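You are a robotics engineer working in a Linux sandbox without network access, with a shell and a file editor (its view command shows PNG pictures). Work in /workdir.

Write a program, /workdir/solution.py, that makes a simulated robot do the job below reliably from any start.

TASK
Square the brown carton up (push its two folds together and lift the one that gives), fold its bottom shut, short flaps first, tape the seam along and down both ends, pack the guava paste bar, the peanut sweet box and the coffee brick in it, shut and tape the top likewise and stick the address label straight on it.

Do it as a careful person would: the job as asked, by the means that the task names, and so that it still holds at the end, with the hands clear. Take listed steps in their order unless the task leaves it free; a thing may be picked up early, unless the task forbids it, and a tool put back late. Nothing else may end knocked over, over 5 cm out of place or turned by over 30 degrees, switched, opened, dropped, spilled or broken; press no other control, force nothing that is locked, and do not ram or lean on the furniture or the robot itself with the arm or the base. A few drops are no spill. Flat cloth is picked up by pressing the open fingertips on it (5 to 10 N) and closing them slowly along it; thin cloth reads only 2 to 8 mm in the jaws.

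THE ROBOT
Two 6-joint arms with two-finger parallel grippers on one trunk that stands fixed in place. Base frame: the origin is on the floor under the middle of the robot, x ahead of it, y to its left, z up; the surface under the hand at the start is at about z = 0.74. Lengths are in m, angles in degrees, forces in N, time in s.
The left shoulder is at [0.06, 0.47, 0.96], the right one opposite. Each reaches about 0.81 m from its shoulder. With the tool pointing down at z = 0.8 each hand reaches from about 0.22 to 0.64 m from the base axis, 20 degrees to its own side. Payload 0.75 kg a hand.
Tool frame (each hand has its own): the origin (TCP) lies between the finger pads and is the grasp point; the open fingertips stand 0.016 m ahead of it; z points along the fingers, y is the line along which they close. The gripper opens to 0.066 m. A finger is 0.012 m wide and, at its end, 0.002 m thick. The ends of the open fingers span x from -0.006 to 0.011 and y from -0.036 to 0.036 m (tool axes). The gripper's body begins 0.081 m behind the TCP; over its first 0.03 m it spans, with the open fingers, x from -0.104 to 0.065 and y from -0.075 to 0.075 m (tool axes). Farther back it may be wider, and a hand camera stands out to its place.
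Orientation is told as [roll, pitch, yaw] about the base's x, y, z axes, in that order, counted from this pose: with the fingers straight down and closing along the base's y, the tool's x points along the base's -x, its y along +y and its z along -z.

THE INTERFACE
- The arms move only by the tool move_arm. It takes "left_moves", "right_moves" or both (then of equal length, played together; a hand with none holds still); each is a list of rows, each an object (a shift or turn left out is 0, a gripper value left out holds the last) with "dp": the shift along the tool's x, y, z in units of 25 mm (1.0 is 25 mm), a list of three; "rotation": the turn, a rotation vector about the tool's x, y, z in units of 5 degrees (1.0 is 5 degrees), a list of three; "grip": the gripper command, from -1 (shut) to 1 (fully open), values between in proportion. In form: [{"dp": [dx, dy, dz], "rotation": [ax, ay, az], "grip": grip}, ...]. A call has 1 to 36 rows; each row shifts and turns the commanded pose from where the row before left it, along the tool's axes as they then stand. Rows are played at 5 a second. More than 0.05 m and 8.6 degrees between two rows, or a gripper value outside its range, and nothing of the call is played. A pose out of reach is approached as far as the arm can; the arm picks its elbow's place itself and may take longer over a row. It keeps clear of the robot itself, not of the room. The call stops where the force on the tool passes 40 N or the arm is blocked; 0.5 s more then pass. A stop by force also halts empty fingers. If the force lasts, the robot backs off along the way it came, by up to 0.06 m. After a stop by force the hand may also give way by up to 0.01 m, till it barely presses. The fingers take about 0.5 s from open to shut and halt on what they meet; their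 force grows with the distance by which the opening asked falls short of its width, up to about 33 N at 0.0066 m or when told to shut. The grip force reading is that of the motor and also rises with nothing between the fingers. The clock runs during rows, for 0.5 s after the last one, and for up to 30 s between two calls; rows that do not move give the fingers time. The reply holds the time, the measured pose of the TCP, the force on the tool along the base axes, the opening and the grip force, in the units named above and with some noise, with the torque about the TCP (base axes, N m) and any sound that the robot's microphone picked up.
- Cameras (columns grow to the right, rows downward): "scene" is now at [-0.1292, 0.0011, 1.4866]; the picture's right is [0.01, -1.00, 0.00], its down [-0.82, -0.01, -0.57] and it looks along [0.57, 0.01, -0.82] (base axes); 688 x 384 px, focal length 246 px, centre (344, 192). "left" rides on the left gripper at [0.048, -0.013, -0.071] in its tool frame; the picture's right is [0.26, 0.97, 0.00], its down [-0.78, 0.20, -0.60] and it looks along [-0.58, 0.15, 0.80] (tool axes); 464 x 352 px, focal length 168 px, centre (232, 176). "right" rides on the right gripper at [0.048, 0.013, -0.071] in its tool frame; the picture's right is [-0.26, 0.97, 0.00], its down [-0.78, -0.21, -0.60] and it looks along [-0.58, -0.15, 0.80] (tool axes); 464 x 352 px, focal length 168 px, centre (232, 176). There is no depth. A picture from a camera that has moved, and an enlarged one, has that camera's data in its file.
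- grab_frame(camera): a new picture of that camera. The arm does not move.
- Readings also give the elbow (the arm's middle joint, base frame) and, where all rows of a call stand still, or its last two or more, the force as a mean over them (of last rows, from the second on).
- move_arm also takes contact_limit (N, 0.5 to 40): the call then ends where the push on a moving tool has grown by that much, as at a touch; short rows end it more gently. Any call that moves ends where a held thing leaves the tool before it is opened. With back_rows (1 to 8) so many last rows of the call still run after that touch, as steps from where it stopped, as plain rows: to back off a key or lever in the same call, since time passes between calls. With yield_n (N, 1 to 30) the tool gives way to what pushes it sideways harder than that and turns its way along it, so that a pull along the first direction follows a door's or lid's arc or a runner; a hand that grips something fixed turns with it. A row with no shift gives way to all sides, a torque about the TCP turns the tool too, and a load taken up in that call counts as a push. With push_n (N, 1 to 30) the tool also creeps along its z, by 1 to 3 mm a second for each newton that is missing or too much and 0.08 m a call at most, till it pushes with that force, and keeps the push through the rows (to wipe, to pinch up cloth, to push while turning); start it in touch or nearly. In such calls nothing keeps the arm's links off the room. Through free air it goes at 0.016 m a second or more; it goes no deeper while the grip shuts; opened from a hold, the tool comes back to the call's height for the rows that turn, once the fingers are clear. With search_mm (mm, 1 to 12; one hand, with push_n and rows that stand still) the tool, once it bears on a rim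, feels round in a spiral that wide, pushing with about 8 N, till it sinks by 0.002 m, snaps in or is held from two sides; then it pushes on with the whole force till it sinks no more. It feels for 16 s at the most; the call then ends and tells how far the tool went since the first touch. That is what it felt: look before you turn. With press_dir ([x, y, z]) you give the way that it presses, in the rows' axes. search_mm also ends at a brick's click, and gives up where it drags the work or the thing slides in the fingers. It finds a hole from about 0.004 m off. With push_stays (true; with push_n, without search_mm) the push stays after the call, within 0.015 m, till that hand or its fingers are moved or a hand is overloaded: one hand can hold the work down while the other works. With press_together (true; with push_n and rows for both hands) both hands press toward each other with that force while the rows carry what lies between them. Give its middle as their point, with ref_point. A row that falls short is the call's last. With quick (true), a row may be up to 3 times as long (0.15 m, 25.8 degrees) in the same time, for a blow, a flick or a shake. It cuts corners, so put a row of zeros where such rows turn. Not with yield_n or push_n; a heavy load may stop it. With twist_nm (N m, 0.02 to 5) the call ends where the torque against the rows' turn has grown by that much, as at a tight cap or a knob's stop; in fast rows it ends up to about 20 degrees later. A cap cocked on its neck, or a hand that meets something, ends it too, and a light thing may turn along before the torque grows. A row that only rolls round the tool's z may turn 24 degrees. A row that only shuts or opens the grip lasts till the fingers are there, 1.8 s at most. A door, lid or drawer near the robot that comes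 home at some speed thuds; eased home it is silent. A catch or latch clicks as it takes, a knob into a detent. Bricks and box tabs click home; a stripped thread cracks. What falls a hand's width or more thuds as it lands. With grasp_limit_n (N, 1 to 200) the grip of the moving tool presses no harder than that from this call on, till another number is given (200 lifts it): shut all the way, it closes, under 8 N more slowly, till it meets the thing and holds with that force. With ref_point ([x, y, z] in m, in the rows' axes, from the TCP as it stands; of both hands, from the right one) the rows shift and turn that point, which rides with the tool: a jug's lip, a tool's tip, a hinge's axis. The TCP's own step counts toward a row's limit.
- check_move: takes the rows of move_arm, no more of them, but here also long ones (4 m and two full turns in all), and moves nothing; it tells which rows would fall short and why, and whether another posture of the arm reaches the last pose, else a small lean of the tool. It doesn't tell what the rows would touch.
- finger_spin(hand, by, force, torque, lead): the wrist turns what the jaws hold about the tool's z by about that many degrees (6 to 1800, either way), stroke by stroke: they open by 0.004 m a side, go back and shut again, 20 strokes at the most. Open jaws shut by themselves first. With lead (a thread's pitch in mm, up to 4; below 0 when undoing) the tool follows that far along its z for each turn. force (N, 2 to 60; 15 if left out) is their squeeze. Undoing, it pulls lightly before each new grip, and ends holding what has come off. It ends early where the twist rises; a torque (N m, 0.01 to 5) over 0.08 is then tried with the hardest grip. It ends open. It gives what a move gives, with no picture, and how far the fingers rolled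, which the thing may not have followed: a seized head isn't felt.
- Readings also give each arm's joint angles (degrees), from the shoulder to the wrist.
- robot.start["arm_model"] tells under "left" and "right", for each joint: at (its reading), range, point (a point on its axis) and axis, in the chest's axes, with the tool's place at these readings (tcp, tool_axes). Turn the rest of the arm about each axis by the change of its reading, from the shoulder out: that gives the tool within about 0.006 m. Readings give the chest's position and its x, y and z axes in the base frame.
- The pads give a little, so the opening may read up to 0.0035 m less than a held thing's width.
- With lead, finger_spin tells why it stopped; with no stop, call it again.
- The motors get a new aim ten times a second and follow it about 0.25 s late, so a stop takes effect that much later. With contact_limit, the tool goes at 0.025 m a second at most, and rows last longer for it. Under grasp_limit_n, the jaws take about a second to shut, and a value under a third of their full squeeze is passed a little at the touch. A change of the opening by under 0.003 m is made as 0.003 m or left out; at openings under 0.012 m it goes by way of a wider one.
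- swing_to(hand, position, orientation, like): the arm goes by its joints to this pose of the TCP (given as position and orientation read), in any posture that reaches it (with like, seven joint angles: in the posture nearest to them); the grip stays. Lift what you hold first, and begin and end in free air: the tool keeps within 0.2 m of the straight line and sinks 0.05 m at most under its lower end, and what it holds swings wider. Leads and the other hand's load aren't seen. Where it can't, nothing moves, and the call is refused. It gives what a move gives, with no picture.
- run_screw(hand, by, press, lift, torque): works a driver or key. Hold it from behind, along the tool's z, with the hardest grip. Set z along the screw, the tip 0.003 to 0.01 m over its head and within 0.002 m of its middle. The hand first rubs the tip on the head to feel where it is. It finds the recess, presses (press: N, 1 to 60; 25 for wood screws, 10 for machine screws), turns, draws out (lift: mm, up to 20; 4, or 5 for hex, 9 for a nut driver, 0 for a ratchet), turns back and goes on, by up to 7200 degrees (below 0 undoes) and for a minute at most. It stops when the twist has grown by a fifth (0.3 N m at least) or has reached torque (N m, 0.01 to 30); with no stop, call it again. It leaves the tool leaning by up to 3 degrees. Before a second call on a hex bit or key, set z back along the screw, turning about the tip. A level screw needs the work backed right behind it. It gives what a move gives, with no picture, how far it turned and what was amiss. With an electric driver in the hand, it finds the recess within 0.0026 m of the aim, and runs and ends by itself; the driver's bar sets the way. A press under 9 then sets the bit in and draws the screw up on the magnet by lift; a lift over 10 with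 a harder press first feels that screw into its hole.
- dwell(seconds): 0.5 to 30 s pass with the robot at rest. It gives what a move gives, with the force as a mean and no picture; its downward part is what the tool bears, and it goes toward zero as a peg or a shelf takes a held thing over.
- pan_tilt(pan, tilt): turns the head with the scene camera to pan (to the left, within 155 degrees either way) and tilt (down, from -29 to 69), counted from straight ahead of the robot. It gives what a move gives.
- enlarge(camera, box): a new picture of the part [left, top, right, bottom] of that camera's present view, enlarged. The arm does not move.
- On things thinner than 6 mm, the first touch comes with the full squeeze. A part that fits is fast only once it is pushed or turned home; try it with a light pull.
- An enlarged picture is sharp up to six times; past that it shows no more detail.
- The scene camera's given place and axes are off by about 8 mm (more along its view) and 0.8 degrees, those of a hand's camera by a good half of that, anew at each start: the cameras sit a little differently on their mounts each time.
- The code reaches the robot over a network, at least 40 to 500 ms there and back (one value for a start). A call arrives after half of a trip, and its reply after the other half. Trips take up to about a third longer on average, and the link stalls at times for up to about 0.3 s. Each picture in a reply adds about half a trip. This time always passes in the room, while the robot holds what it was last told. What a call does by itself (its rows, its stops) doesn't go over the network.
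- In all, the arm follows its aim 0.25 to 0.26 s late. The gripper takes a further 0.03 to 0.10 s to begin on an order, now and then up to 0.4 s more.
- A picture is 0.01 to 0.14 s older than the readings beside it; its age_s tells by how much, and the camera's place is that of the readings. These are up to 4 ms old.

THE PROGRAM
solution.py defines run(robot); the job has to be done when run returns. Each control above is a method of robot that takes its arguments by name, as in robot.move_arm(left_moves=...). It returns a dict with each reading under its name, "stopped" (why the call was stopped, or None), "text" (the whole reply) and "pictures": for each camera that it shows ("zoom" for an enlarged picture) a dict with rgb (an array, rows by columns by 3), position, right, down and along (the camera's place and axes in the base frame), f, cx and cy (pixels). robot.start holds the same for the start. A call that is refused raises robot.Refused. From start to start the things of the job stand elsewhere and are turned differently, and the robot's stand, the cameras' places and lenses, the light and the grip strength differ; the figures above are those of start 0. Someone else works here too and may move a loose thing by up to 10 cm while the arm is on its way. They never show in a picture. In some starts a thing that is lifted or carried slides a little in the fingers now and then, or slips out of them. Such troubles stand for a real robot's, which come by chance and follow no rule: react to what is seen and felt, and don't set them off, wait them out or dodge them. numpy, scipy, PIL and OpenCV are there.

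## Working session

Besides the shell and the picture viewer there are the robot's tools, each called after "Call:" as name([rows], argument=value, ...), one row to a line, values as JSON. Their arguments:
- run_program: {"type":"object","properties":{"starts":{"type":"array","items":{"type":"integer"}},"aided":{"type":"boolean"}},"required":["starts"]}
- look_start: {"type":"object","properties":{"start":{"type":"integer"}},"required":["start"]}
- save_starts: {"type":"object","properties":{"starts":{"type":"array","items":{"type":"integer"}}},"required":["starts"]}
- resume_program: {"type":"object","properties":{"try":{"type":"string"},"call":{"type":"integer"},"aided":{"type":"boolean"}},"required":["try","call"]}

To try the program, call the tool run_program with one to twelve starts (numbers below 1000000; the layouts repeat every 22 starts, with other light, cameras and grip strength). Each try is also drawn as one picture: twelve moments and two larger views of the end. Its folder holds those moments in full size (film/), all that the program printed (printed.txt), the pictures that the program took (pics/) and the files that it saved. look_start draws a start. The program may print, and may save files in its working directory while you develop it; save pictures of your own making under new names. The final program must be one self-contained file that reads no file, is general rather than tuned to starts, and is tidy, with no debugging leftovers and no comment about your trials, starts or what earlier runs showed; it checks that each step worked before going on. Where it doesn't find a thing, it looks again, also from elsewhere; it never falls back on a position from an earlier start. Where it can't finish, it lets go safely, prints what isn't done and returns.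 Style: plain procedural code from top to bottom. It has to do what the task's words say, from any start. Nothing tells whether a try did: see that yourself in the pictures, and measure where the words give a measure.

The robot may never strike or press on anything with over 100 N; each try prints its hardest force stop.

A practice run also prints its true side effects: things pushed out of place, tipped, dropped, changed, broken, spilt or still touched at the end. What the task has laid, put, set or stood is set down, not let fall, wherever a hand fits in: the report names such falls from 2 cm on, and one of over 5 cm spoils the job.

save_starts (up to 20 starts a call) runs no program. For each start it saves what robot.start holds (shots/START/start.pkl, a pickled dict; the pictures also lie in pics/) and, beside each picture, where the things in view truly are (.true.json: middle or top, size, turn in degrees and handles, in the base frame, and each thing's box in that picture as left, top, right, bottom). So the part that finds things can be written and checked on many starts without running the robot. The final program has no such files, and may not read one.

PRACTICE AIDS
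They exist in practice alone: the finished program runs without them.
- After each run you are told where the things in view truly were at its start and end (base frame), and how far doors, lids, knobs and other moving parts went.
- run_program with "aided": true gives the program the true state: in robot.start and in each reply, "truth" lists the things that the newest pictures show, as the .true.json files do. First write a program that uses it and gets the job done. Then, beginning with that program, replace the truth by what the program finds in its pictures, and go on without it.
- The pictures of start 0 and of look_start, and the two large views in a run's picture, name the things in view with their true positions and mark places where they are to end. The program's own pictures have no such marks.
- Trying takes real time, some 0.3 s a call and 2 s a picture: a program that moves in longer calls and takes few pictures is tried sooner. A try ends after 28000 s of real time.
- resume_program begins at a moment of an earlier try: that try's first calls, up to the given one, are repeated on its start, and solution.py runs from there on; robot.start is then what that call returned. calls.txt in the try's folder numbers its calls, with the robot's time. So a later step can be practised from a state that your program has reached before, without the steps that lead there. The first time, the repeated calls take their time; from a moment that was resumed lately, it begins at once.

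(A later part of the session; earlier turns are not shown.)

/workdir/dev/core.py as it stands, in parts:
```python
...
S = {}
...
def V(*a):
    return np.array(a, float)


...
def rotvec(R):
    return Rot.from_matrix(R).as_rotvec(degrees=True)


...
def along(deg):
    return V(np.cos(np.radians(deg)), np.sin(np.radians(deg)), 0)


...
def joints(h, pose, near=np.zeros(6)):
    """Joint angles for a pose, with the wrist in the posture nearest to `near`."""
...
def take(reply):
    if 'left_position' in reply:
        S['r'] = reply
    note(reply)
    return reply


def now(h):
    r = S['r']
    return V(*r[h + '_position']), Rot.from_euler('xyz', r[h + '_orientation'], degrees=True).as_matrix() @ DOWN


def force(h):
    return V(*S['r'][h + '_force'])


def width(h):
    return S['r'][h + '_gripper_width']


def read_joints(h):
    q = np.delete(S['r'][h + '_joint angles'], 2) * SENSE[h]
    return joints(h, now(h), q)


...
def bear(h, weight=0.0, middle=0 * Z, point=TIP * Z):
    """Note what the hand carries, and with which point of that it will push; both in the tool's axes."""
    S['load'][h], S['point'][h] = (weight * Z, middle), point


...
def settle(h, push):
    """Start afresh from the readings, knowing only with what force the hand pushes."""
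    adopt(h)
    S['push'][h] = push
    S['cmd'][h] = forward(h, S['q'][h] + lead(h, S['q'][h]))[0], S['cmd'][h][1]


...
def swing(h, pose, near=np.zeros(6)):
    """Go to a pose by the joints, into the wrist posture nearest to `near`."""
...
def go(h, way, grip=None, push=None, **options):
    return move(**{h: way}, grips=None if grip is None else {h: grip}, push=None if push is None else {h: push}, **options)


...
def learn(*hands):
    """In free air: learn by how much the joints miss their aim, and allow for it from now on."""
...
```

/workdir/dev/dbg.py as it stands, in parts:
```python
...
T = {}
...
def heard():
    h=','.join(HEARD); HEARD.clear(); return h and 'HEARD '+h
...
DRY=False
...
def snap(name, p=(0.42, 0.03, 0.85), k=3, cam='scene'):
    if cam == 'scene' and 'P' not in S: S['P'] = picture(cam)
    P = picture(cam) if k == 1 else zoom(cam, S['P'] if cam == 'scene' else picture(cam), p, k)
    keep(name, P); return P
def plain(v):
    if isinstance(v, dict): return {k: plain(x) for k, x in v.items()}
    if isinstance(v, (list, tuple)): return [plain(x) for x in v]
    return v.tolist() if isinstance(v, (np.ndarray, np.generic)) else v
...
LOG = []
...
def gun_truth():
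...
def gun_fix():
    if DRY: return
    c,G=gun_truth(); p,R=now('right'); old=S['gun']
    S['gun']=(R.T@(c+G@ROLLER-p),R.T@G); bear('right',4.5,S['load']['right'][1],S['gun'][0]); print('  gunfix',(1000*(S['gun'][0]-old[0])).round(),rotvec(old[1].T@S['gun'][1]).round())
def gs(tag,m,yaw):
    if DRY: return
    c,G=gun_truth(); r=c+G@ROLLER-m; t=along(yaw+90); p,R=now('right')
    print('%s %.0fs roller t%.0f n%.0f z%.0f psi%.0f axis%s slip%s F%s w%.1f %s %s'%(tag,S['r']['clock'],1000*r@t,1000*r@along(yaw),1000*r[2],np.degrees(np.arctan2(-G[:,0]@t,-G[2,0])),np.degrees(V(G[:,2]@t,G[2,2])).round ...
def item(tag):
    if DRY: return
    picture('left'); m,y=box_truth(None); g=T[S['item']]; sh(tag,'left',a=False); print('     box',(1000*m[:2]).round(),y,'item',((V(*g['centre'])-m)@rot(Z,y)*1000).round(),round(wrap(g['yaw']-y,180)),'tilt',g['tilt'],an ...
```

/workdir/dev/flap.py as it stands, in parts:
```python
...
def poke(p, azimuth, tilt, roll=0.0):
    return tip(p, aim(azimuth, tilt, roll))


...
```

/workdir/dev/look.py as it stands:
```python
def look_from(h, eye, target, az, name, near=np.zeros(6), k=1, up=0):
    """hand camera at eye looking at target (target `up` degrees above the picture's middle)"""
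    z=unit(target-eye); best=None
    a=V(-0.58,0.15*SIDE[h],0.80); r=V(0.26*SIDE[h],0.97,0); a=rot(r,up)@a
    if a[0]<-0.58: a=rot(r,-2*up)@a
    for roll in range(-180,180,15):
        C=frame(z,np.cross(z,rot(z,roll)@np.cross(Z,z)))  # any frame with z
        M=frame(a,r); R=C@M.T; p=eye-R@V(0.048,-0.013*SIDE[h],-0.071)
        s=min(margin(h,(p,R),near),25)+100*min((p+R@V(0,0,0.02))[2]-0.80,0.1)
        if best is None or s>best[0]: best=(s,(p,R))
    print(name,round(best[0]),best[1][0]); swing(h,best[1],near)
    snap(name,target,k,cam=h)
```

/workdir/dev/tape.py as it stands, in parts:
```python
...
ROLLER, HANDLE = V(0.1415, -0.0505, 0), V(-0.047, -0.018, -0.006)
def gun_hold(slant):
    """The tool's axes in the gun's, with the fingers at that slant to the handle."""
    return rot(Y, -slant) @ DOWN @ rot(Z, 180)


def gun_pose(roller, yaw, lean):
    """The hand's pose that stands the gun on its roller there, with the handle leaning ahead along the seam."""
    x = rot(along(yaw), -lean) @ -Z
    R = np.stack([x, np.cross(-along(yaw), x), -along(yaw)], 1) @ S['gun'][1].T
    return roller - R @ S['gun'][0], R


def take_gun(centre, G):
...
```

View /tmp/m.png

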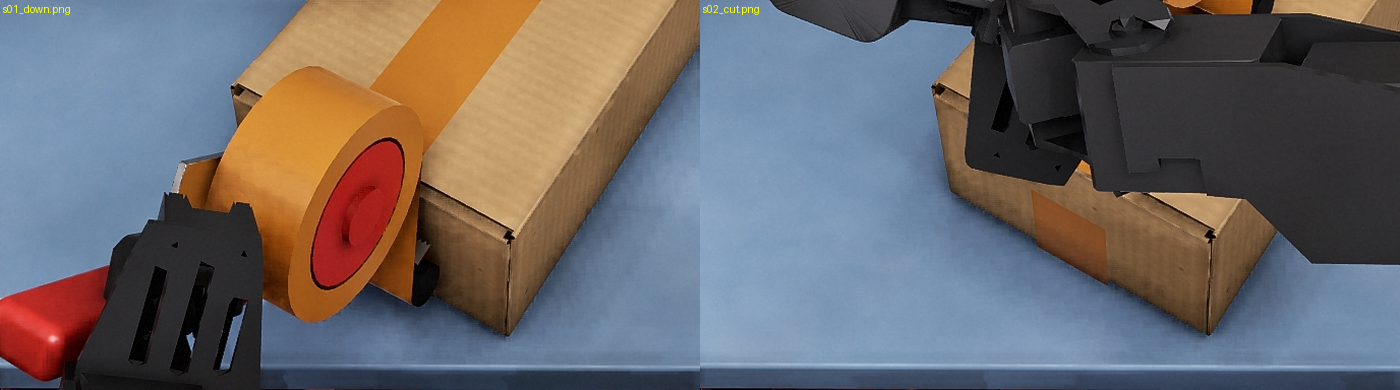

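```bash
cd /workdir/dev
python3 - <<'E'
s=open('dbg.py').read()
i=s.index('def gs('); j=s.index('def item(')
s=s[:i]+'''def gs(tag,m,yaw):
    if DRY: return
    c,G=gun_truth(); B=np.stack([along(yaw+90),along(yaw),Z],1); p,R=now('right'); g=S['goal']['right']
    f=lambda v:','.join('%.0f'%x for x in v)
    r=c+G@ROLLER; k=p+R@S['gun'][0]; w=g[0]+g[1]@S['gun'][0]
    print('%s %.0fs at %s lag %s unseen %s psi%.0f axis %s slip %s F %s w%.1f %s'%(tag,S['r']['clock'],f(1000*(r-m)@B),f(1000*(w-k)@B),f(1000*(r-k)@B),np.degrees(np.arctan2(-G[:,0]@B[:,0],-G[2,0])),f(np.degrees(V(G[:,2]@B[:,0],G[2,2]))),f(rotvec(S['gun'][1].T@R.T@G)),f(force('right')@B),1000*width('right'),heard()))
    LOG.append(plain(dict(tag=tag,c=c,G=G,p=p,R=R,goal=g,cmd=S['cmd']['right'],q=read_joints('right'),qg=S['q']['right'],gun=S['gun'],push=S['push']['right'],slip=S['slip']['right'],bias=S['bias']['right'],F=force('right'),M=S['r']['right_moment']))); json.dump(LOG,open('log.json','w'))
'''+s[j:]
open('dbg.py','w').write(s)
E
cat > e38.py <<'E'
def main(robot):
    m,yaw=V(0.4171,-0.0155,0.74),58; t,n=along(yaw+90),along(yaw); rim=0.1025; end=0.1355
    S['gun'] = gun_hold(47).T @ (ROLLER - HANDLE), gun_hold(47).T
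    bear('right', 4.5, gun_hold(47).T @ (V(0.02, 0, 0) - HANDLE), S['gun'][0]); gun_fix(); settle('right',0*Z)
    def at(e, z, lean, side=0):
        return gun_pose(m + e * t + side*n + (rim + 0.002 + z) * Z, yaw, lean)
    def roll(tag, way, push, speed=0.06, **options):
        go('right', [at(*w) for w in way], speed=speed, push=push, **options); gs(tag,m,yaw)
    roll('far',[(-0.17,0.085,5)],0*t); learn('right')
    for w in [(-0.16,0.085,5),(-0.08,0.085,15),(0,0.085,15),(0.1,0.085,15),(0.12,0.085,35),(0.14,0.085,52),(0.16,0.06,52),(0.16,0.0,52),(0.16,-0.04,52),(0.16,-0.04,35),(0.16,0.0,35),(0.16,0.085,15),(0,0.085,15),(-0.16,0.085,5)]:
        roll(str(w),[w],0*t)
E
cat core.py dbg.py flap.py tape.py look.py e38.py > ../solution.py
```

```text
(no output)
```

Call:
resume_program(try="077_start5", call=451, aided=true)

```text
start 5: the program ran to its end; ended at 769 s after 30 calls; force stops 2, the hardest at 40 N; side effects: yd guava broken; yd gun is still touched; picture: runs/087_start5/film.png
truly, at the start (base frame, m): brown carton middle [0.386, 0.149, 0.742], turned -90.0 degrees; guava paste bar middle [0.328, 0.419, 0.759], turned 126.0 degrees; brown carton inside top [0.342, 0.149, 0.828], turned -90.0 degrees; peanut sweet box middle [0.555, 0.333, 0.759], turned -58.0 degrees; coffee brick middle [0.679, 0.294, 0.761], turned -110.0 degrees; address label middle [0.41, -0.486, 0.815], turned -89.0 degrees; brown carton left wall middle [0.386, 0.184, 0.749], turned to 2.0 degrees (shut 90.0, open 0.0); brown carton left top flap middle [0.476, 0.185, 0.749], turned to 0.0 degrees (shut 90.0, open 0.0); brown carton left bottom flap middle [0.296, 0.184, 0.749], turned to 0.0 degrees (shut 90.0, open 0.0); brown carton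 back bottom flap middle [0.293, -0.021, 0.752], turned to 0.0 degrees (shut 90.0, open 0.0); brown carton front top flap middle [0.48, 0.149, 0.742], turned to 0.0 degrees (shut 90.0, open 0.0); brown carton back wall middle [0.387, -0.021, 0.752], turned to 178.0 degrees (shut 90.0, open 0.0); brown carton front bottom flap middle [0.293, 0.148, 0.742], turned to 0.0 degrees (shut 90.0, open 0.0); brown carton back top flap middle [0.481, -0.02, 0.752], turned to 0.0 degrees (shut 90.0, open 0.0)
truly, at the end (base frame, m): brown carton middle [0.466, 0.055, 0.792], turned -30.0 degrees; guava paste bar middle [0.497, -0.051, 0.766], turned 64.0 degrees; coffee brick middle [0.423, -0.005, 0.764], turned 60.0 degrees; address label middle [0.41, -0.486, 0.815], turned -89.0 degrees; red tape gun middle [0.565, -0.105, 1.095], turned -65.0 degrees; brown carton front top flap middle [0.448, 0.025, 0.87], turned to 52.2 degrees (shut 90.0, open 0.0); brown carton left top flap middle [0.354, 0.02, 0.841], turned to 87.5 degrees (shut 90.0, open 0.0); brown carton back top flap middle [0.395, -0.066, 0.87], turned to 52.2 degrees (shut 90.0, open 0.0); brown carton right top flap middle [0.49, -0.06, 0.841], turned to 87.5 degrees (shut 90.0, open 0.0); brown carton left wall middle [0.317, 0.041, 0.792], turned to 90.0 degrees (shut 90.0, open 0.0); brown carton back wall middle [0.378, -0.095, 0.792], turned to 90.0 degrees (shut 90.0, open 0.0); leaflet middle [0.828, -0.103, 0.873], turned -85.0 degrees
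truly, parts that move: brown carton left wall turns from 90 (shut) to 0 (open) degrees: 2 at the start, 2 to 90 on the way, 90 at the end; brown carton left top flap turns from 90 (shut) to 0 (open) degrees: 0 at the start, 0 to 87.5 on the way, 87.5 at the end; brown carton left bottom flap turns from 90 (shut) to 0 (open) degrees: 0 at the start, 0 to 0 on the way, 0 at the end; brown carton back bottom flap turns from 90 (shut) to 0 (open) degrees: 0 at the start, 0 to 0 on the way, 0 at the end; brown carton front top flap turns from 90 (shut) to 0 (open) degrees: 0 at the start, 0 to 52.3 on the way, 52.2 at the end; brown carton back wall turns from 90 (shut) to 0 (open) degrees: 178 at the start, 90 to 178 on the way, 90 at the end; brown carton front bottom flap turns from 90 (shut) to 0 (open) degrees: 0 at the start, 0 to 0 on the way, 0 at the end; brown carton back top flap turns from 90 (shut) to 0 (open) degrees: 0 at the start, 0 to 52.2 on the way, 52.2 at the end
  gunfix [-3.  0.  4.] [ 1.  4. -2.]
  !reach right [ 0.5785 -0.0989  1.1205] [ 32.  43.  19.  12.  80. -27.]
far 738s at -172,4,191 lag 4,-4,2 unseen 2,-1,4 psi6 axis -2,-1 slip -2,0,0 F 6,-12,-9 w21.8 
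(-0.16, 0.085, 5) 738s at -152,-7,174 lag -4,3,16 unseen 4,-4,1 psi4 axis -3,2 slip -3,-0,0 F -9,20,3 w21.8 
(-0.08, 0.085, 15) 741s at -73,-3,173 lag -0,-2,12 unseen 6,-5,-4 psi13 axis -0,3 slip -1,-1,-1 F -1,13,-2 w21.8 
(0, 0.085, 15) 743s at 6,-9,172 lag 1,1,12 unseen 6,-8,-6 psi14 axis 0,4 slip -2,-2,-1 F -0,17,0 w21.8 
(0.1, 0.085, 15) 746s at 109,-10,176 lag -1,1,7 unseen 9,-10,-7 psi13 axis 1,4 slip -2,-3,-2 F -4,-13,-10 w21.8 
(0.12, 0.085, 35) 748s at 124,-19,170 lag -1,5,6 unseen 3,-14,-14 psi34 axis 2,5 slip -4,-4,-1 F -7,-11,-8 w21.8 
  !reach right [0.1942 0.1413 1.0678] [ 94.  57.  16. -61.  90.   5.]
(0.14, 0.085, 52) 750s at 135,-31,161 lag 2,18,12 unseen -2,-14,-16 psi50 axis 4,5 slip -4,-4,-1 F -10,-12,-7 w21.8 
  !reach right [0.1885 0.1448 1.0595] [ 94.  58.  16. -61.  90.   6.]
(0.16, 0.06, 52) 752s at 151,-32,136 lag 6,18,12 unseen -3,-14,-17 psi51 axis 4,5 slip -4,-4,-1 F -8,-10,-5 w21.8 
  !reach right [0.1772 0.1519 1.0308] [ 95.  61.  16. -61.  89.   9.]
(0.16, 0.0, 52) 753s at 154,-22,98 lag 2,6,-10 unseen -3,-16,-17 psi51 axis 5,3 slip -4,-5,-1 F 1,1,-0 w21.8 
(0.16, -0.04, 52) 755s at 151,-26,43 lag 5,7,5 unseen -4,-19,-17 psi52 axis 6,4 slip -3,-5,-1 F -0,0,-1 w21.8 
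  stop: row 3 (right hand): passed its limit at 40 N 
(0.16, -0.04, 35) 756s at 142,-45,15 lag 0,0,0 unseen -4,-31,-10 psi53 axis 7,10 slip -4,-9,1 F -6,-6,-2 w21.8 
  stop: row 5 (right hand): passed its limit at 40 N 
(0.16, 0.0, 35) 758s at 149,-47,19 lag 0,0,0 unseen 1,-31,-12 psi46 axis 10,9 slip -4,-9,-0 F -3,-2,-4 w21.8 
(0.16, 0.085, 15) 762s at 168,-20,198 lag -0,-2,-14 unseen 8,-22,-5 psi15 axis 0,7 slip -3,-6,-1 F 2,5,-7 w21.8 
(0, 0.085, 15) 766s at 7,-14,200 lag -2,-4,-14 unseen 5,-18,-3 psi14 axis 1,6 slip -2,-5,-0 F 0,17,2 w21.8 
[('right hand out of reach, approached as far as the arm can', 'row 16 (row 16: the arm is stretched; short by 0.01 m and 1.0 degrees)')]
ABORT SystemExit('reach') [('main', 640), ('roll', 637), ('go', 266), ('move', 249), ('play', 220), ('said', 341)]
```

```bash
cd /workdir/dev
cat > g5.py <<'E'
exec(open('core.py').read()); exec(open('flap.py').read()); exec(open('tape.py').read())
S['gun'] = gun_hold(47).T @ (ROLLER - HANDLE), gun_hold(47).T
def ev(m,yaw):
    t=along(yaw+90); out=[]
    for rim in (0.187,0.1025):
        for w in [(-0.16,-0.06,3),(-0.125,0.022,7),(-0.11,0.01,15),(0,0.01,15),(0.11,0.01,15),(0.14,0.02,45),(0.15,0.0,52),(0.14,-0.05,52)]:
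            q=joints('right',gun_pose(m+w[0]*t+(rim+0.002+w[1])*Z,yaw,w[2]))
            out.append(q)
    return np.array(out)
for yaw in (60,65,70,75,80,85,90):
    for mx in (0.38,0.40,0.42,0.44):
        s=''
        for my in (-0.04,-0.02,0.0,0.02):
            Q=ev(V(mx,my,0.74),yaw); s+=' | far%3.0f near%3.0f q1 %3.0f q5 %2.0f'%(Q[[0,1,2],2].min(),Q[[5,6,7,13,14,15],2].min(),Q[:,0].max(),np.abs(Q[:,4]).min())
        print(yaw,mx,s)
E
python3 g5.py
```

```text
60 0.38  | far 62 near 57 q1 100 q5 35 | far 57 near 47 q1  99 q5 36 | far 52 near 33 q1  99 q5 37 | far 46 near 16 q1  99 q5 39
60 0.4  | far 56 near 58 q1  97 q5 36 | far 50 near 49 q1  97 q5 37 | far 44 near 35 q1  97 q5 39 | far 36 near 16 q1  97 q5 40
60 0.42  | far 48 near 59 q1  95 q5 36 | far 42 near 50 q1  95 q5 38 | far 34 near 37 q1  95 q5 40 | far 20 near 16 q1  95 q5 42
60 0.44  | far 39 near 60 q1  93 q5 37 | far 30 near 50 q1  93 q5 39 | far 16 near 38 q1  93 q5 41 | far 16 near 16 q1  93 q5 43
65 0.38  | far 56 near 70 q1 101 q5 34 | far 51 near 63 q1 100 q5 35 | far 45 near 55 q1 100 q5 37 | far 37 near 44 q1 100 q5 39
65 0.4  | far 49 near 71 q1  99 q5 34 | far 43 near 64 q1  98 q5 36 | far 35 near 56 q1  98 q5 37 | far 23 near 46 q1  98 q5 39
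65 0.42  | far 40 near 71 q1  96 q5 35 | far 32 near 64 q1  96 q5 36 | far 16 near 56 q1  96 q5 38 | far 16 near 46 q1  96 q5 40
65 0.44  | far 26 near 72 q1  94 q5 36 | far 16 near 65 q1  94 q5 37 | far 16 near 56 q1  94 q5 39 | far 16 near 46 q1  93 q5 41
70 0.38  | far 50 near 81 q1 102 q5 33 | far 44 near 75 q1 102 q5 34 | far 36 near 68 q1 101 q5 36 | far 24 near 60 q1 101 q5 37
70 0.4  | far 41 near 81 q1 100 q5 34 | far 33 near 75 q1  99 q5 35 | far 19 near 69 q1  99 q5 37 | far 16 near 61 q1  98 q5 38
70 0.42  | far 28 near 82 q1  97 q5 35 | far 16 near 76 q1  97 q5 36 | far 16 near 69 q1  96 q5 38 | far 16 near 62 q1  96 q5 39
70 0.44  | far 16 near 82 q1  94 q5 35 | far 16 near 76 q1  94 q5 36 | far 16 near 69 q1  94 q5 38 | far 16 near 62 q1  94 q5 40
75 0.38  | far 42 near 89 q1 103 q5 33 | far 34 near 84 q1 102 q5 34 | far 21 near 79 q1 102 q5 35 | far 16 near 72 q1 101 q5 37
75 0.4  | far 30 near 90 q1 100 q5 33 | far 16 near 85 q1 100 q5 34 | far 16 near 79 q1  99 q5 35 | far 16 near 73 q1  99 q5 37
75 0.42  | far 16 near 90 q1  98 q5 33 | far 16 near 85 q1  97 q5 34 | far 16 near 79 q1  97 q5 35 | far 16 near 73 q1  97 q5 37
75 0.44  | far 16 near 90 q1  95 q5 33 | far 16 near 85 q1  95 q5 34 | far 16 near 80 q1  94 q5 36 | far 16 near 73 q1  94 q5 38
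80 0.38  | far 31 near 97 q1 104 q5 31 | far 16 near 93 q1 103 q5 32 | far 16 near 88 q1 102 q5 33 | far 16 near 82 q1 102 q5 35
80 0.4  | far 16 near 98 q1 101 q5 31 | far 16 near 93 q1 100 q5 32 | far 16 near 88 q1 100 q5 33 | far 16 near 83 q1  99 q5 35
80 0.42  | far 16 near 98 q1  98 q5 32 | far 16 near 93 q1  97 q5 33 | far 16 near 88 q1  97 q5 34 | far 16 near 83 q1  97 q5 35
80 0.44  | far 16 near 98 q1  95 q5 33 | far 16 near 93 q1  94 q5 33 | far 16 near 88 q1  94 q5 35 | far 16 near 83 q1  94 q5 36
85 0.38  | far 16 near105 q1 104 q5 31 | far 16 near100 q1 103 q5 31 | far 16 near 96 q1 103 q5 32 | far 16 near 91 q1 102 q5 33
85 0.4  | far 16 near105 q1 101 q5 31 | far 16 near101 q1 100 q5 32 | far 16 near 96 q1 100 q5 33 | far 16 near 91 q1  99 q5 34
85 0.42  | far 16 near105 q1  97 q5 32 | far 16 near101 q1  97 q5 33 | far 16 near 96 q1  97 q5 34 | far 16 near 92 q1  96 q5 35
85 0.44  | far 16 near105 q1  94 q5 34 | far 16 near101 q1  94 q5 34 | far 16 near 96 q1  94 q5 35 | far 16 near 91 q1  93 q5 36
90 0.38  | far 16 near111 q1 104 q5 32 | far 16 near107 q1 103 q5 32 | far 16 near103 q1 102 q5 33 | far 16 near 99 q1 102 q5 33
90 0.4  | far 16 near111 q1 100 q5 33 | far 16 near107 q1 100 q5 33 | far 16 near103 q1  99 q5 34 | far 16 near 99 q1  99 q5 34
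90 0.42  | far 16 near111 q1  96 q5 31 | far 16 near107 q1  96 q5 32 | far 16 near103 q1  96 q5 32 | far 16 near 99 q1  95 q5 32
90 0.44  | far 16 near111 q1  93 q5 28 | far 16 near107 q1  92 q5 29 | far 16 near103 q1  92 q5 29 | far 16 near 99 q1  92 q5 30
```

```bash
cd /workdir/dev; cat > e38.py <<'E'
def main(robot):
    m,yaw=V(0.41,-0.045,0.74),61; t,n=along(yaw+90),along(yaw); end=0.1355
    take(robot.pan_tilt(pan=0,tilt=48))
    swing('left',poke(V(0.35,0.35,1.0),0,10))
    c,G=gun_truth(); take_gun(c,G)
    def at(e, z, lean):
        return gun_pose(m + e * t + z * Z, yaw, lean)
    go('right',at(-0.18,0.19,10),speed=0.12,turn=25); learn('right'); gun_fix()
    import io,contextlib
    for rim in (0.189,0.1045):
      for k,w in enumerate([(-0.155,-0.055,3),(-0.14,0.0,3),(-0.06,0.012,15),(0.1,0.012,15),(0.125,0.012,35),(0.14,0.0,52),(0.14,-0.04,52),(0.14,-0.04,35)]):
        go('right',at(w[0],w[1]+rim,w[2]),speed=0.07)
        with contextlib.redirect_stdout(io.StringIO() if (k not in (0,3,6)) else __import__('sys').stdout): gs('%d'%k,m,yaw)
        if k in (0,3,5): snap('s%d'%k,m+w[0]*t+(rim+0.05)*Z,4); snap('h%d'%k,k=1,cam='right')
      go('right',at(0,0.16,20))
E
cat core.py dbg.py flap.py tape.py look.py e38.py > ../solution.py; python3 dry.py
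```

```text
swing left [-25. -14. 114.   5.  71. -27.] 51
swing right [  26.    8.  114.  -15.   42. -139.] 33
main 641 r m=7 q=[ 96  30  66 -64  74  26] q5min=66 dq4=3
main 641 r m=7 q=[ 96  30  68 -64  73  29] q5min=71 dq4=1
main 641 r m=7 q=[ 96  34  76 -68  68  40] q5min=57 dq4=3
main 641 r m=7 q=[ 96  35  77 -69  68  42] q5min=66 dq4=1
```

Call:
run_program(starts=[1,2,3,4], aided=true)

```text
start 1: the program ran to its end; ended at 4 s after 5 calls; force stops 0; side effects: none; picture: runs/088_start1/film.png
truly, at the start (base frame, m): brown carton middle [0.5, 0.06, 0.742], turned -90.0 degrees; guava paste bar middle [0.355, 0.343, 0.759], turned 89.0 degrees; brown carton inside top [0.455, 0.06, 0.828], turned -90.0 degrees; peanut sweet box middle [0.623, 0.376, 0.759], turned -100.0 degrees; coffee brick middle [0.682, 0.245, 0.761], turned 6.0 degrees; address label middle [0.575, -0.48, 0.815], turned -90.0 degrees; brown carton left bottom flap middle [0.41, 0.095, 0.749], turned to 0.0 degrees (shut 90.0, open 0.0); brown carton left wall middle [0.5, 0.095, 0.749], turned to 2.0 degrees (shut 90.0, open 0.0); brown carton front bottom flap middle [0.406, 0.06, 0.742], turned to 0.0 degrees (shut 90.0, open 0.0); brown carton back bottom flap middle [0.406, -0.11, 0.752], turned to 0.0 degrees (shut 90.0, open 0.0); brown carton left top flap middle [0.59, 0.095, 0.749], turned to 0.0 degrees (shut 90.0, open 0.0); brown carton back wall middle [0.5, -0.11, 0.752], turned to 178.0 degrees (shut 90.0, open 0.0); brown carton front top flap middle [0.594, 0.06, 0.742], turned to 0.0 degrees (shut 90.0, open 0.0)
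truly, at the end (base frame, m): brown carton middle [0.5, 0.06, 0.742], turned -90.0 degrees; guava paste bar middle [0.355, 0.343, 0.759], turned 89.0 degrees; brown carton inside top [0.455, 0.06, 0.828], turned -90.0 degrees; peanut sweet box middle [0.623, 0.376, 0.759], turned -100.0 degrees; coffee brick middle [0.682, 0.245, 0.761], turned 6.0 degrees; address label middle [0.575, -0.48, 0.815], turned -90.0 degrees; brown carton back bottom flap middle [0.406, -0.11, 0.752], turned to 0.0 degrees (shut 90.0, open 0.0); brown carton left bottom flap middle [0.41, 0.095, 0.749], turned to 0.0 degrees (shut 90.0, open 0.0); brown carton front bottom flap middle [0.406, 0.06, 0.742], turned to 0.0 degrees (shut 90.0, open 0.0); brown carton back wall middle [0.5, -0.11, 0.752], turned to 178.0 degrees (shut 90.0, open 0.0); brown carton left wall middle [0.5, 0.095, 0.749], turned to 2.0 degrees (shut 90.0, open 0.0); brown carton left top flap middle [0.59, 0.095, 0.749], turned to 0.0 degrees (shut 90.0, open 0.0)
truly, parts that move: brown carton left bottom flap turns from 90 (shut) to 0 (open) degrees: 0 at the start, 0 to 0 on the way, 0 at the end; brown carton left wall turns from 90 (shut) to 0 (open) degrees: 2 at the start, 2 to 2 on the way, 2 at the end; brown carton front bottom flap turns from 90 (shut) to 0 (open) degrees: 0 at the start, 0 to 0 on the way, 0 at the end; brown carton back bottom flap turns from 90 (shut) to 0 (open) degrees: 0 at the start, 0 to 0 on the way, 0 at the end; brown carton left top flap turns from 90 (shut) to 0 (open) degrees: 0 at the start, 0 to 0 on the way, 0 at the end; brown carton back wall turns from 90 (shut) to 0 (open) degrees: 178 at the start, 178 to 178 on the way, 178 at the end; brown carton front top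 flap turns from 90 (shut) to 0 (open) degrees: 0 at the start, 0 to 0 on the way, 0 at the end
  gun unseen
ABORT TypeError("'NoneType' object is not subscriptable") [('main', 634), ('gun_truth', 395)]

start 2: the program ran to its end; ended at 72 s after 57 calls; force stops 0; side effects: yd gun is still touched; picture: runs/088_start2/film.png
truly, at the start (base frame, m): brown carton middle [0.357, 0.129, 0.742], turned -83.0 degrees; guava paste bar middle [0.324, 0.401, 0.759], turned 149.0 degrees; brown carton inside top [0.313, 0.124, 0.828], turned -83.0 degrees; peanut sweet box middle [0.45, 0.343, 0.759], turned -88.0 degrees; coffee brick middle [0.685, 0.3, 0.761], turned 19.0 degrees; address label middle [0.424, -0.438, 0.815], turned -117.0 degrees; brown carton back wall middle [0.378, -0.039, 0.752], turned to 178.0 degrees (shut 90.0, open 0.0); brown carton back bottom flap middle [0.285, -0.05, 0.752], turned to 0.0 degrees (shut 90.0, open 0.0); brown carton back top flap middle [0.471, -0.028, 0.752], turned to 0.0 degrees (shut 90.0, open 0.0); brown carton front bottom flap middle [0.264, 0.118, 0.742], turned to 0.0 degrees (shut 90.0, open 0.0); brown carton left wall middle [0.353, 0.164, 0.749], turned to 2.0 degrees (shut 90.0, open 0.0); brown carton left bottom flap middle [0.264, 0.153, 0.749], turned to 0.0 degrees (shut 90.0, open 0.0); brown carton front top flap middle [0.451, 0.141, 0.742], turned to 0.0 degrees (shut 90.0, open 0.0); brown carton left top flap middle [0.442, 0.175, 0.749], turned to 0.0 degrees (shut 90.0, open 0.0); red tape gun middle [0.434, -0.256, 0.769], turned -5.0 degrees; leaflet middle [0.74, -0.115, 0.873], turned -94.0 degrees
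truly, at the end (base frame, m): brown carton middle [0.357, 0.129, 0.742], turned -83.0 degrees; guava paste bar middle [0.324, 0.401, 0.759], turned 149.0 degrees; brown carton inside top [0.313, 0.124, 0.828], turned -83.0 degrees; peanut sweet box middle [0.45, 0.343, 0.759], turned -88.0 degrees; coffee brick middle [0.685, 0.3, 0.761], turned 19.0 degrees; address label middle [0.424, -0.438, 0.815], turned -117.0 degrees; red tape gun middle [0.416, -0.047, 1.041], turned -33.0 degrees; brown carton left wall middle [0.353, 0.164, 0.749], turned to 2.0 degrees (shut 90.0, open 0.0); brown carton left top flap middle [0.442, 0.175, 0.749], turned to 0.0 degrees (shut 90.0, open 0.0); brown carton back wall middle [0.378, -0.039, 0.752], turned to 178.0 degrees (shut 90.0, open 0.0); brown carton left bottom flap middle [0.264, 0.153, 0.749], turned to 0.0 degrees (shut 90.0, open 0.0); brown carton back top flap middle [0.471, -0.028, 0.752], turned to 0.0 degrees (shut 90.0, open 0.0); brown carton back bottom flap middle [0.285, -0.05, 0.752], turned to 0.0 degrees (shut 90.0, open 0.0); brown carton front top flap middle [0.451, 0.141, 0.742], turned to 0.0 degrees (shut 90.0, open 0.0); brown carton right bottom flap middle [0.293, -0.085, 0.745], turned to -0.0 degrees (shut 90.0, open 0.0); brown carton front bottom flap middle [0.264, 0.118, 0.742], turned to 0.0 degrees (shut 90.0, open 0.0)
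truly, parts that move: brown carton back wall turns from 90 (shut) to 0 (open) degrees: 178 at the start, 178 to 178 on the way, 178 at the end; brown carton back bottom flap turns from 90 (shut) to 0 (open) degrees: 0 at the start, 0 to 0 on the way, 0 at the end; brown carton back top flap turns from 90 (shut) to 0 (open) degrees: 0 at the start, 0 to 0 on the way, 0 at the end; brown carton front bottom flap turns from 90 (shut) to 0 (open) degrees: 0 at the start, 0 to 0 on the way, 0 at the end; brown carton left wall turns from 90 (shut) to 0 (open) degrees: 2 at the start, 2 to 2 on the way, 2 at the end; brown carton left bottom flap turns from 90 (shut) to 0 (open) degrees: 0 at the start, 0 to 0 on the way, 0 at the end; brown carton front top flap turns from 90 (shut) to 0 (open) degrees: 0 at the start, 0 to 0 on the way, 0 at the end; brown carton left top flap turns from 90 (shut) to 0 (open) degrees: 0 at the start, 0 to 0 on the way, 0 at the end
shut 10s |r 385 -269 761 lag 1,-0,2 F-1,-3,4 w21.9  
  gunfix [2. 1. 9.] [ 2.  2. -1.]
0 21s at -154,-1,132 lag 0,-1,-1 unseen 1,-2,-3 psi3 axis -1,0 slip -1,-0,0 F 0,0,0 w21.8 
3 31s at 98,-2,194 lag 2,-2,-1 unseen -1,-4,-8 psi15 axis -2,1 slip -2,-0,-0 F -2,-12,-10 w21.8 
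6 40s at 130,-3,147 lag 3,-2,-5 unseen -7,-4,-6 psi53 axis 0,1 slip -2,-1,0 F 0,-0,-1 w21.8 
0 49s at -157,-1,45 lag 2,1,-1 unseen -0,0,-6 psi3 axis -1,0 slip -1,0,0 F 9,-11,-7 w21.8 
3 59s at 95,-0,110 lag 1,-2,-1 unseen -3,-3,-8 psi16 axis -1,1 slip -2,-0,1 F -2,-11,-7 w21.8 
6 67s at 130,-3,59 lag 2,-2,-3 unseen -7,-5,-8 psi53 axis 0,1 slip -2,-1,0 F 1,2,-1 w21.8

start 3: the program ran to its end; ended at 77 s after 57 calls; force stops 0; side effects: yd gun is still touched; picture: runs/088_start3/film.png
truly, at the start (base frame, m): brown carton middle [0.436, 0.11, 0.742], turned -96.0 degrees; guava paste bar middle [0.385, 0.406, 0.759], turned 57.0 degrees; brown carton inside top [0.391, 0.114, 0.828], turned -96.0 degrees; peanut sweet box middle [0.532, 0.4, 0.759], turned -79.0 degrees; coffee brick middle [0.676, 0.302, 0.761], turned 1.0 degrees; address label middle [0.487, -0.466, 0.815], turned -85.0 degrees; brown carton back bottom flap middle [0.325, -0.05, 0.752], turned to 0.0 degrees (shut 90.0, open 0.0); brown carton back wall middle [0.418, -0.059, 0.752], turned to 178.0 degrees (shut 90.0, open 0.0); brown carton front bottom flap middle [0.342, 0.119, 0.742], turned to 0.0 degrees (shut 90.0, open 0.0); brown carton back top flap middle [0.512, -0.069, 0.752], turned to 0.0 degrees (shut 90.0, open 0.0); brown carton left bottom flap middle [0.35, 0.154, 0.749], turned to 0.0 degrees (shut 90.0, open 0.0); brown carton left wall middle [0.439, 0.145, 0.749], turned to 2.0 degrees (shut 90.0, open 0.0); brown carton front top flap middle [0.529, 0.1, 0.742], turned to 0.0 degrees (shut 90.0, open 0.0); brown carton left top flap middle [0.529, 0.135, 0.749], turned to 0.0 degrees (shut 90.0, open 0.0); red tape gun middle [0.556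, -0.304, 0.769], turned 4.0 degrees
truly, at the end (base frame, m): brown carton middle [0.436, 0.11, 0.742], turned -96.0 degrees; guava paste bar middle [0.385, 0.406, 0.759], turned 57.0 degrees; brown carton inside top [0.391, 0.114, 0.828], turned -96.0 degrees; peanut sweet box middle [0.532, 0.4, 0.759], turned -79.0 degrees; coffee brick middle [0.676, 0.302, 0.761], turned 1.0 degrees; address label middle [0.487, -0.466, 0.815], turned -85.0 degrees; red tape gun middle [0.409, -0.044, 1.046], turned -29.0 degrees; brown carton left bottom flap middle [0.35, 0.154, 0.749], turned to 0.0 degrees (shut 90.0, open 0.0); brown carton back wall middle [0.418, -0.059, 0.752], turned to 178.0 degrees (shut 90.0, open 0.0); brown carton back bottom flap middle [0.325, -0.05, 0.752], turned to 0.0 degrees (shut 90.0, open 0.0); brown carton left wall middle [0.439, 0.145, 0.749], turned to 2.0 degrees (shut 90.0, open 0.0); brown carton front bottom flap middle [0.342, 0.119, 0.742], turned to 0.0 degrees (shut 90.0, open 0.0); brown carton right bottom flap middle [0.325, -0.085, 0.745], turned to -0.0 degrees (shut 90.0, open 0.0); brown carton back top flap middle [0.512, -0.069, 0.752], turned to 0.0 degrees (shut 90.0, open 0.0); brown carton left top flap middle [0.529, 0.135, 0.749], turned to 0.0 degrees (shut 90.0, open 0.0); brown carton front top flap middle [0.529, 0.1, 0.742], turned to 0.0 degrees (shut 90.0, open 0.0)
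truly, parts that move: brown carton back bottom flap turns from 90 (shut) to 0 (open) degrees: 0 at the start, 0 to 0 on the way, 0 at the end; brown carton back wall turns from 90 (shut) to 0 (open) degrees: 178 at the start, 178 to 178 on the way, 178 at the end; brown carton front bottom flap turns from 90 (shut) to 0 (open) degrees: 0 at the start, 0 to 0 on the way, 0 at the end; brown carton back top flap turns from 90 (shut) to 0 (open) degrees: 0 at the start, 0 to 0 on the way, 0 at the end; brown carton left bottom flap turns from 90 (shut) to 0 (open) degrees: 0 at the start, 0 to 0 on the way, 0 at the end; brown carton left wall turns from 90 (shut) to 0 (open) degrees: 2 at the start, 2 to 2 on the way, 2 at the end; brown carton front top flap turns from 90 (shut) to 0 (open) degrees: 0 at the start, 0 to 0 on the way, 0 at the end; brown carton left top flap turns from 90 (shut) to 0 (open) degrees: 0 at the start, 0 to 0 on the way, 0 at the end
shut 12s |r 510 -327 760 lag -0,2,3 F-1,-0,4 w21.8  
  gunfix [-1. -5.  5.] [-1.  2.  2.]
0 23s at -154,0,132 lag 0,1,-1 unseen 1,1,-2 psi2 axis 2,0 slip 2,-0,-0 F 2,-1,-2 w21.8 
3 34s at 105,5,202 lag 2,0,-0 unseen 7,5,1 psi14 axis 0,-1 slip 1,1,-1 F -2,-11,-9 w21.8 
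6 43s at 150,5,150 lag 3,-1,-5 unseen 13,5,-4 psi51 axis -1,-1 slip -1,1,-2 F -0,0,-1 w21.8 
0 52s at -155,-2,48 lag -1,2,-0 unseen -0,0,-2 psi3 axis 1,0 slip 0,-0,0 F 7,-11,-5 w21.8 
3 62s at 109,4,116 lag 1,1,1 unseen 10,5,1 psi14 axis 1,-1 slip 1,1,-1 F -2,-10,-6 w21.8 
6 71s at 152,8,60 lag 1,-3,-4 unseen 13,5,-9 psi50 axis -2,-1 slip -0,1,-3 F 1,1,-0 w21.8

start 4: the program ran to its end; ended at 62 s after 57 calls; force stops 0; side effects: yd gun is still touched; picture: runs/088_start4/film.png
truly, at the start (base frame, m): guava paste bar middle [0.325, 0.411, 0.759], turned 55.0 degrees; brown carton inside top [0.389, 0.145, 0.828], turned -94.0 degrees; peanut sweet box middle [0.444, 0.364, 0.759], turned -106.0 degrees; coffee brick middle [0.563, 0.363, 0.761], turned 105.0 degrees; address label middle [0.525, -0.43, 0.815], turned -90.0 degrees; brown carton back bottom flap middle [0.329, -0.021, 0.752], turned to 0.0 degrees (shut 90.0, open 0.0); brown carton back wall middle [0.422, -0.027, 0.752], turned to 178.0 degrees (shut 90.0, open 0.0); brown carton front bottom flap middle [0.34, 0.148, 0.742], turned to 0.0 degrees (shut 90.0, open 0.0); brown carton left bottom flap middle [0.346, 0.183, 0.749], turned to 0.0 degrees (shut 90.0, open 0.0); brown carton left wall middle [0.435, 0.177, 0.749], turned to 2.0 degrees (shut 90.0, open 0.0); brown carton back top flap middle [0.516, -0.033, 0.752], turned to 0.0 degrees (shut 90.0, open 0.0); brown carton left top flap middle [0.525, 0.172, 0.749], turned to 0.0 degrees (shut 90.0, open 0.0); red tape gun middle [0.449, -0.276, 0.769], turned 2.0 degrees; brown carton front top flap middle [0.527, 0.136, 0.742], turned to 0.0 degrees (shut 90.0, open 0.0)
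truly, at the end (base frame, m): guava paste bar middle [0.325, 0.411, 0.759], turned 55.0 degrees; brown carton inside top [0.389, 0.145, 0.828], turned -94.0 degrees; peanut sweet box middle [0.444, 0.364, 0.759], turned -106.0 degrees; coffee brick middle [0.563, 0.363, 0.761], turned 105.0 degrees; address label middle [0.525, -0.43, 0.815], turned -90.0 degrees; red tape gun middle [0.416, -0.055, 1.04], turned -40.0 degrees; brown carton left bottom flap middle [0.346, 0.183, 0.749], turned to 0.0 degrees (shut 90.0, open 0.0); brown carton left wall middle [0.435, 0.177, 0.749], turned to 2.0 degrees (shut 90.0, open 0.0); brown carton back wall middle [0.422, -0.027, 0.752], turned to 178.0 degrees (shut 90.0, open 0.0); brown carton back bottom flap middle [0.329, -0.021, 0.752], turned to 0.0 degrees (shut 90.0, open 0.0); brown carton front bottom flap middle [0.34, 0.148, 0.742], turned to 0.0 degrees (shut 90.0, open 0.0); brown carton right bottom flap middle [0.33, -0.056, 0.745], turned to -0.0 degrees (shut 90.0, open 0.0); brown carton back top flap middle [0.516, -0.033, 0.752], turned to 0.0 degrees (shut 90.0, open 0.0); brown carton left top flap middle [0.525, 0.172, 0.749], turned to 0.0 degrees (shut 90.0, open 0.0); brown carton front top flap middle [0.527, 0.136, 0.742], turned to 0.0 degrees (shut 90.0, open 0.0)
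truly, parts that move: brown carton back bottom flap turns from 90 (shut) to 0 (open) degrees: 0 at the start, 0 to 0 on the way, 0 at the end; brown carton back wall turns from 90 (shut) to 0 (open) degrees: 178 at the start, 178 to 178 on the way, 178 at the end; brown carton front bottom flap turns from 90 (shut) to 0 (open) degrees: 0 at the start, 0 to 0 on the way, 0 at the end; brown carton left bottom flap turns from 90 (shut) to 0 (open) degrees: 0 at the start, 0 to 0 on the way, 0 at the end; brown carton left wall turns from 90 (shut) to 0 (open) degrees: 2 at the start, 2 to 2 on the way, 2 at the end; brown carton back top flap turns from 90 (shut) to 0 (open) degrees: 0 at the start, 0 to 0 on the way, 0 at the end; brown carton left top flap turns from 90 (shut) to 0 (open) degrees: 0 at the start, 0 to 0 on the way, 0 at the end; brown carton front top flap turns from 90 (shut) to 0 (open) degrees: 0 at the start, 0 to 0 on the way, 0 at the end
shut 10s |r 402 -293 764 lag 1,-2,-0 F-1,-1,4 w22.9  
  gunfix [-6. 14. -0.] [ 4.  3. -6.]
0 21s at -154,-1,134 lag 0,-0,0 unseen 1,-1,0 psi3 axis -2,0 slip -2,0,-0 F -1,1,-1 w22.0 
3 29s at 95,-15,195 lag 2,-1,-2 unseen -3,-16,-8 psi15 axis -0,4 slip -1,-4,-0 F -1,-11,-10 w22.0 
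6 36s at 121,-24,140 lag 1,-1,-4 unseen -18,-25,-13 psi53 axis 3,5 slip -2,-6,1 F 1,-0,-2 w22.0 
0 43s at -158,-2,51 lag 3,1,-1 unseen -0,-1,0 psi3 axis -2,0 slip -2,0,-0 F 6,-11,-5 w22.0 
3 51s at 94,-15,111 lag 2,-1,-2 unseen -5,-17,-8 psi15 axis 1,4 slip 0,-4,-0 F -2,-9,-8 w22.0 
6 58s at 117,-24,58 lag 1,-2,-4 unseen -22,-27,-11 psi54 axis 5,4 slip -1,-7,1 F 1,-1,-2 w22.0
```

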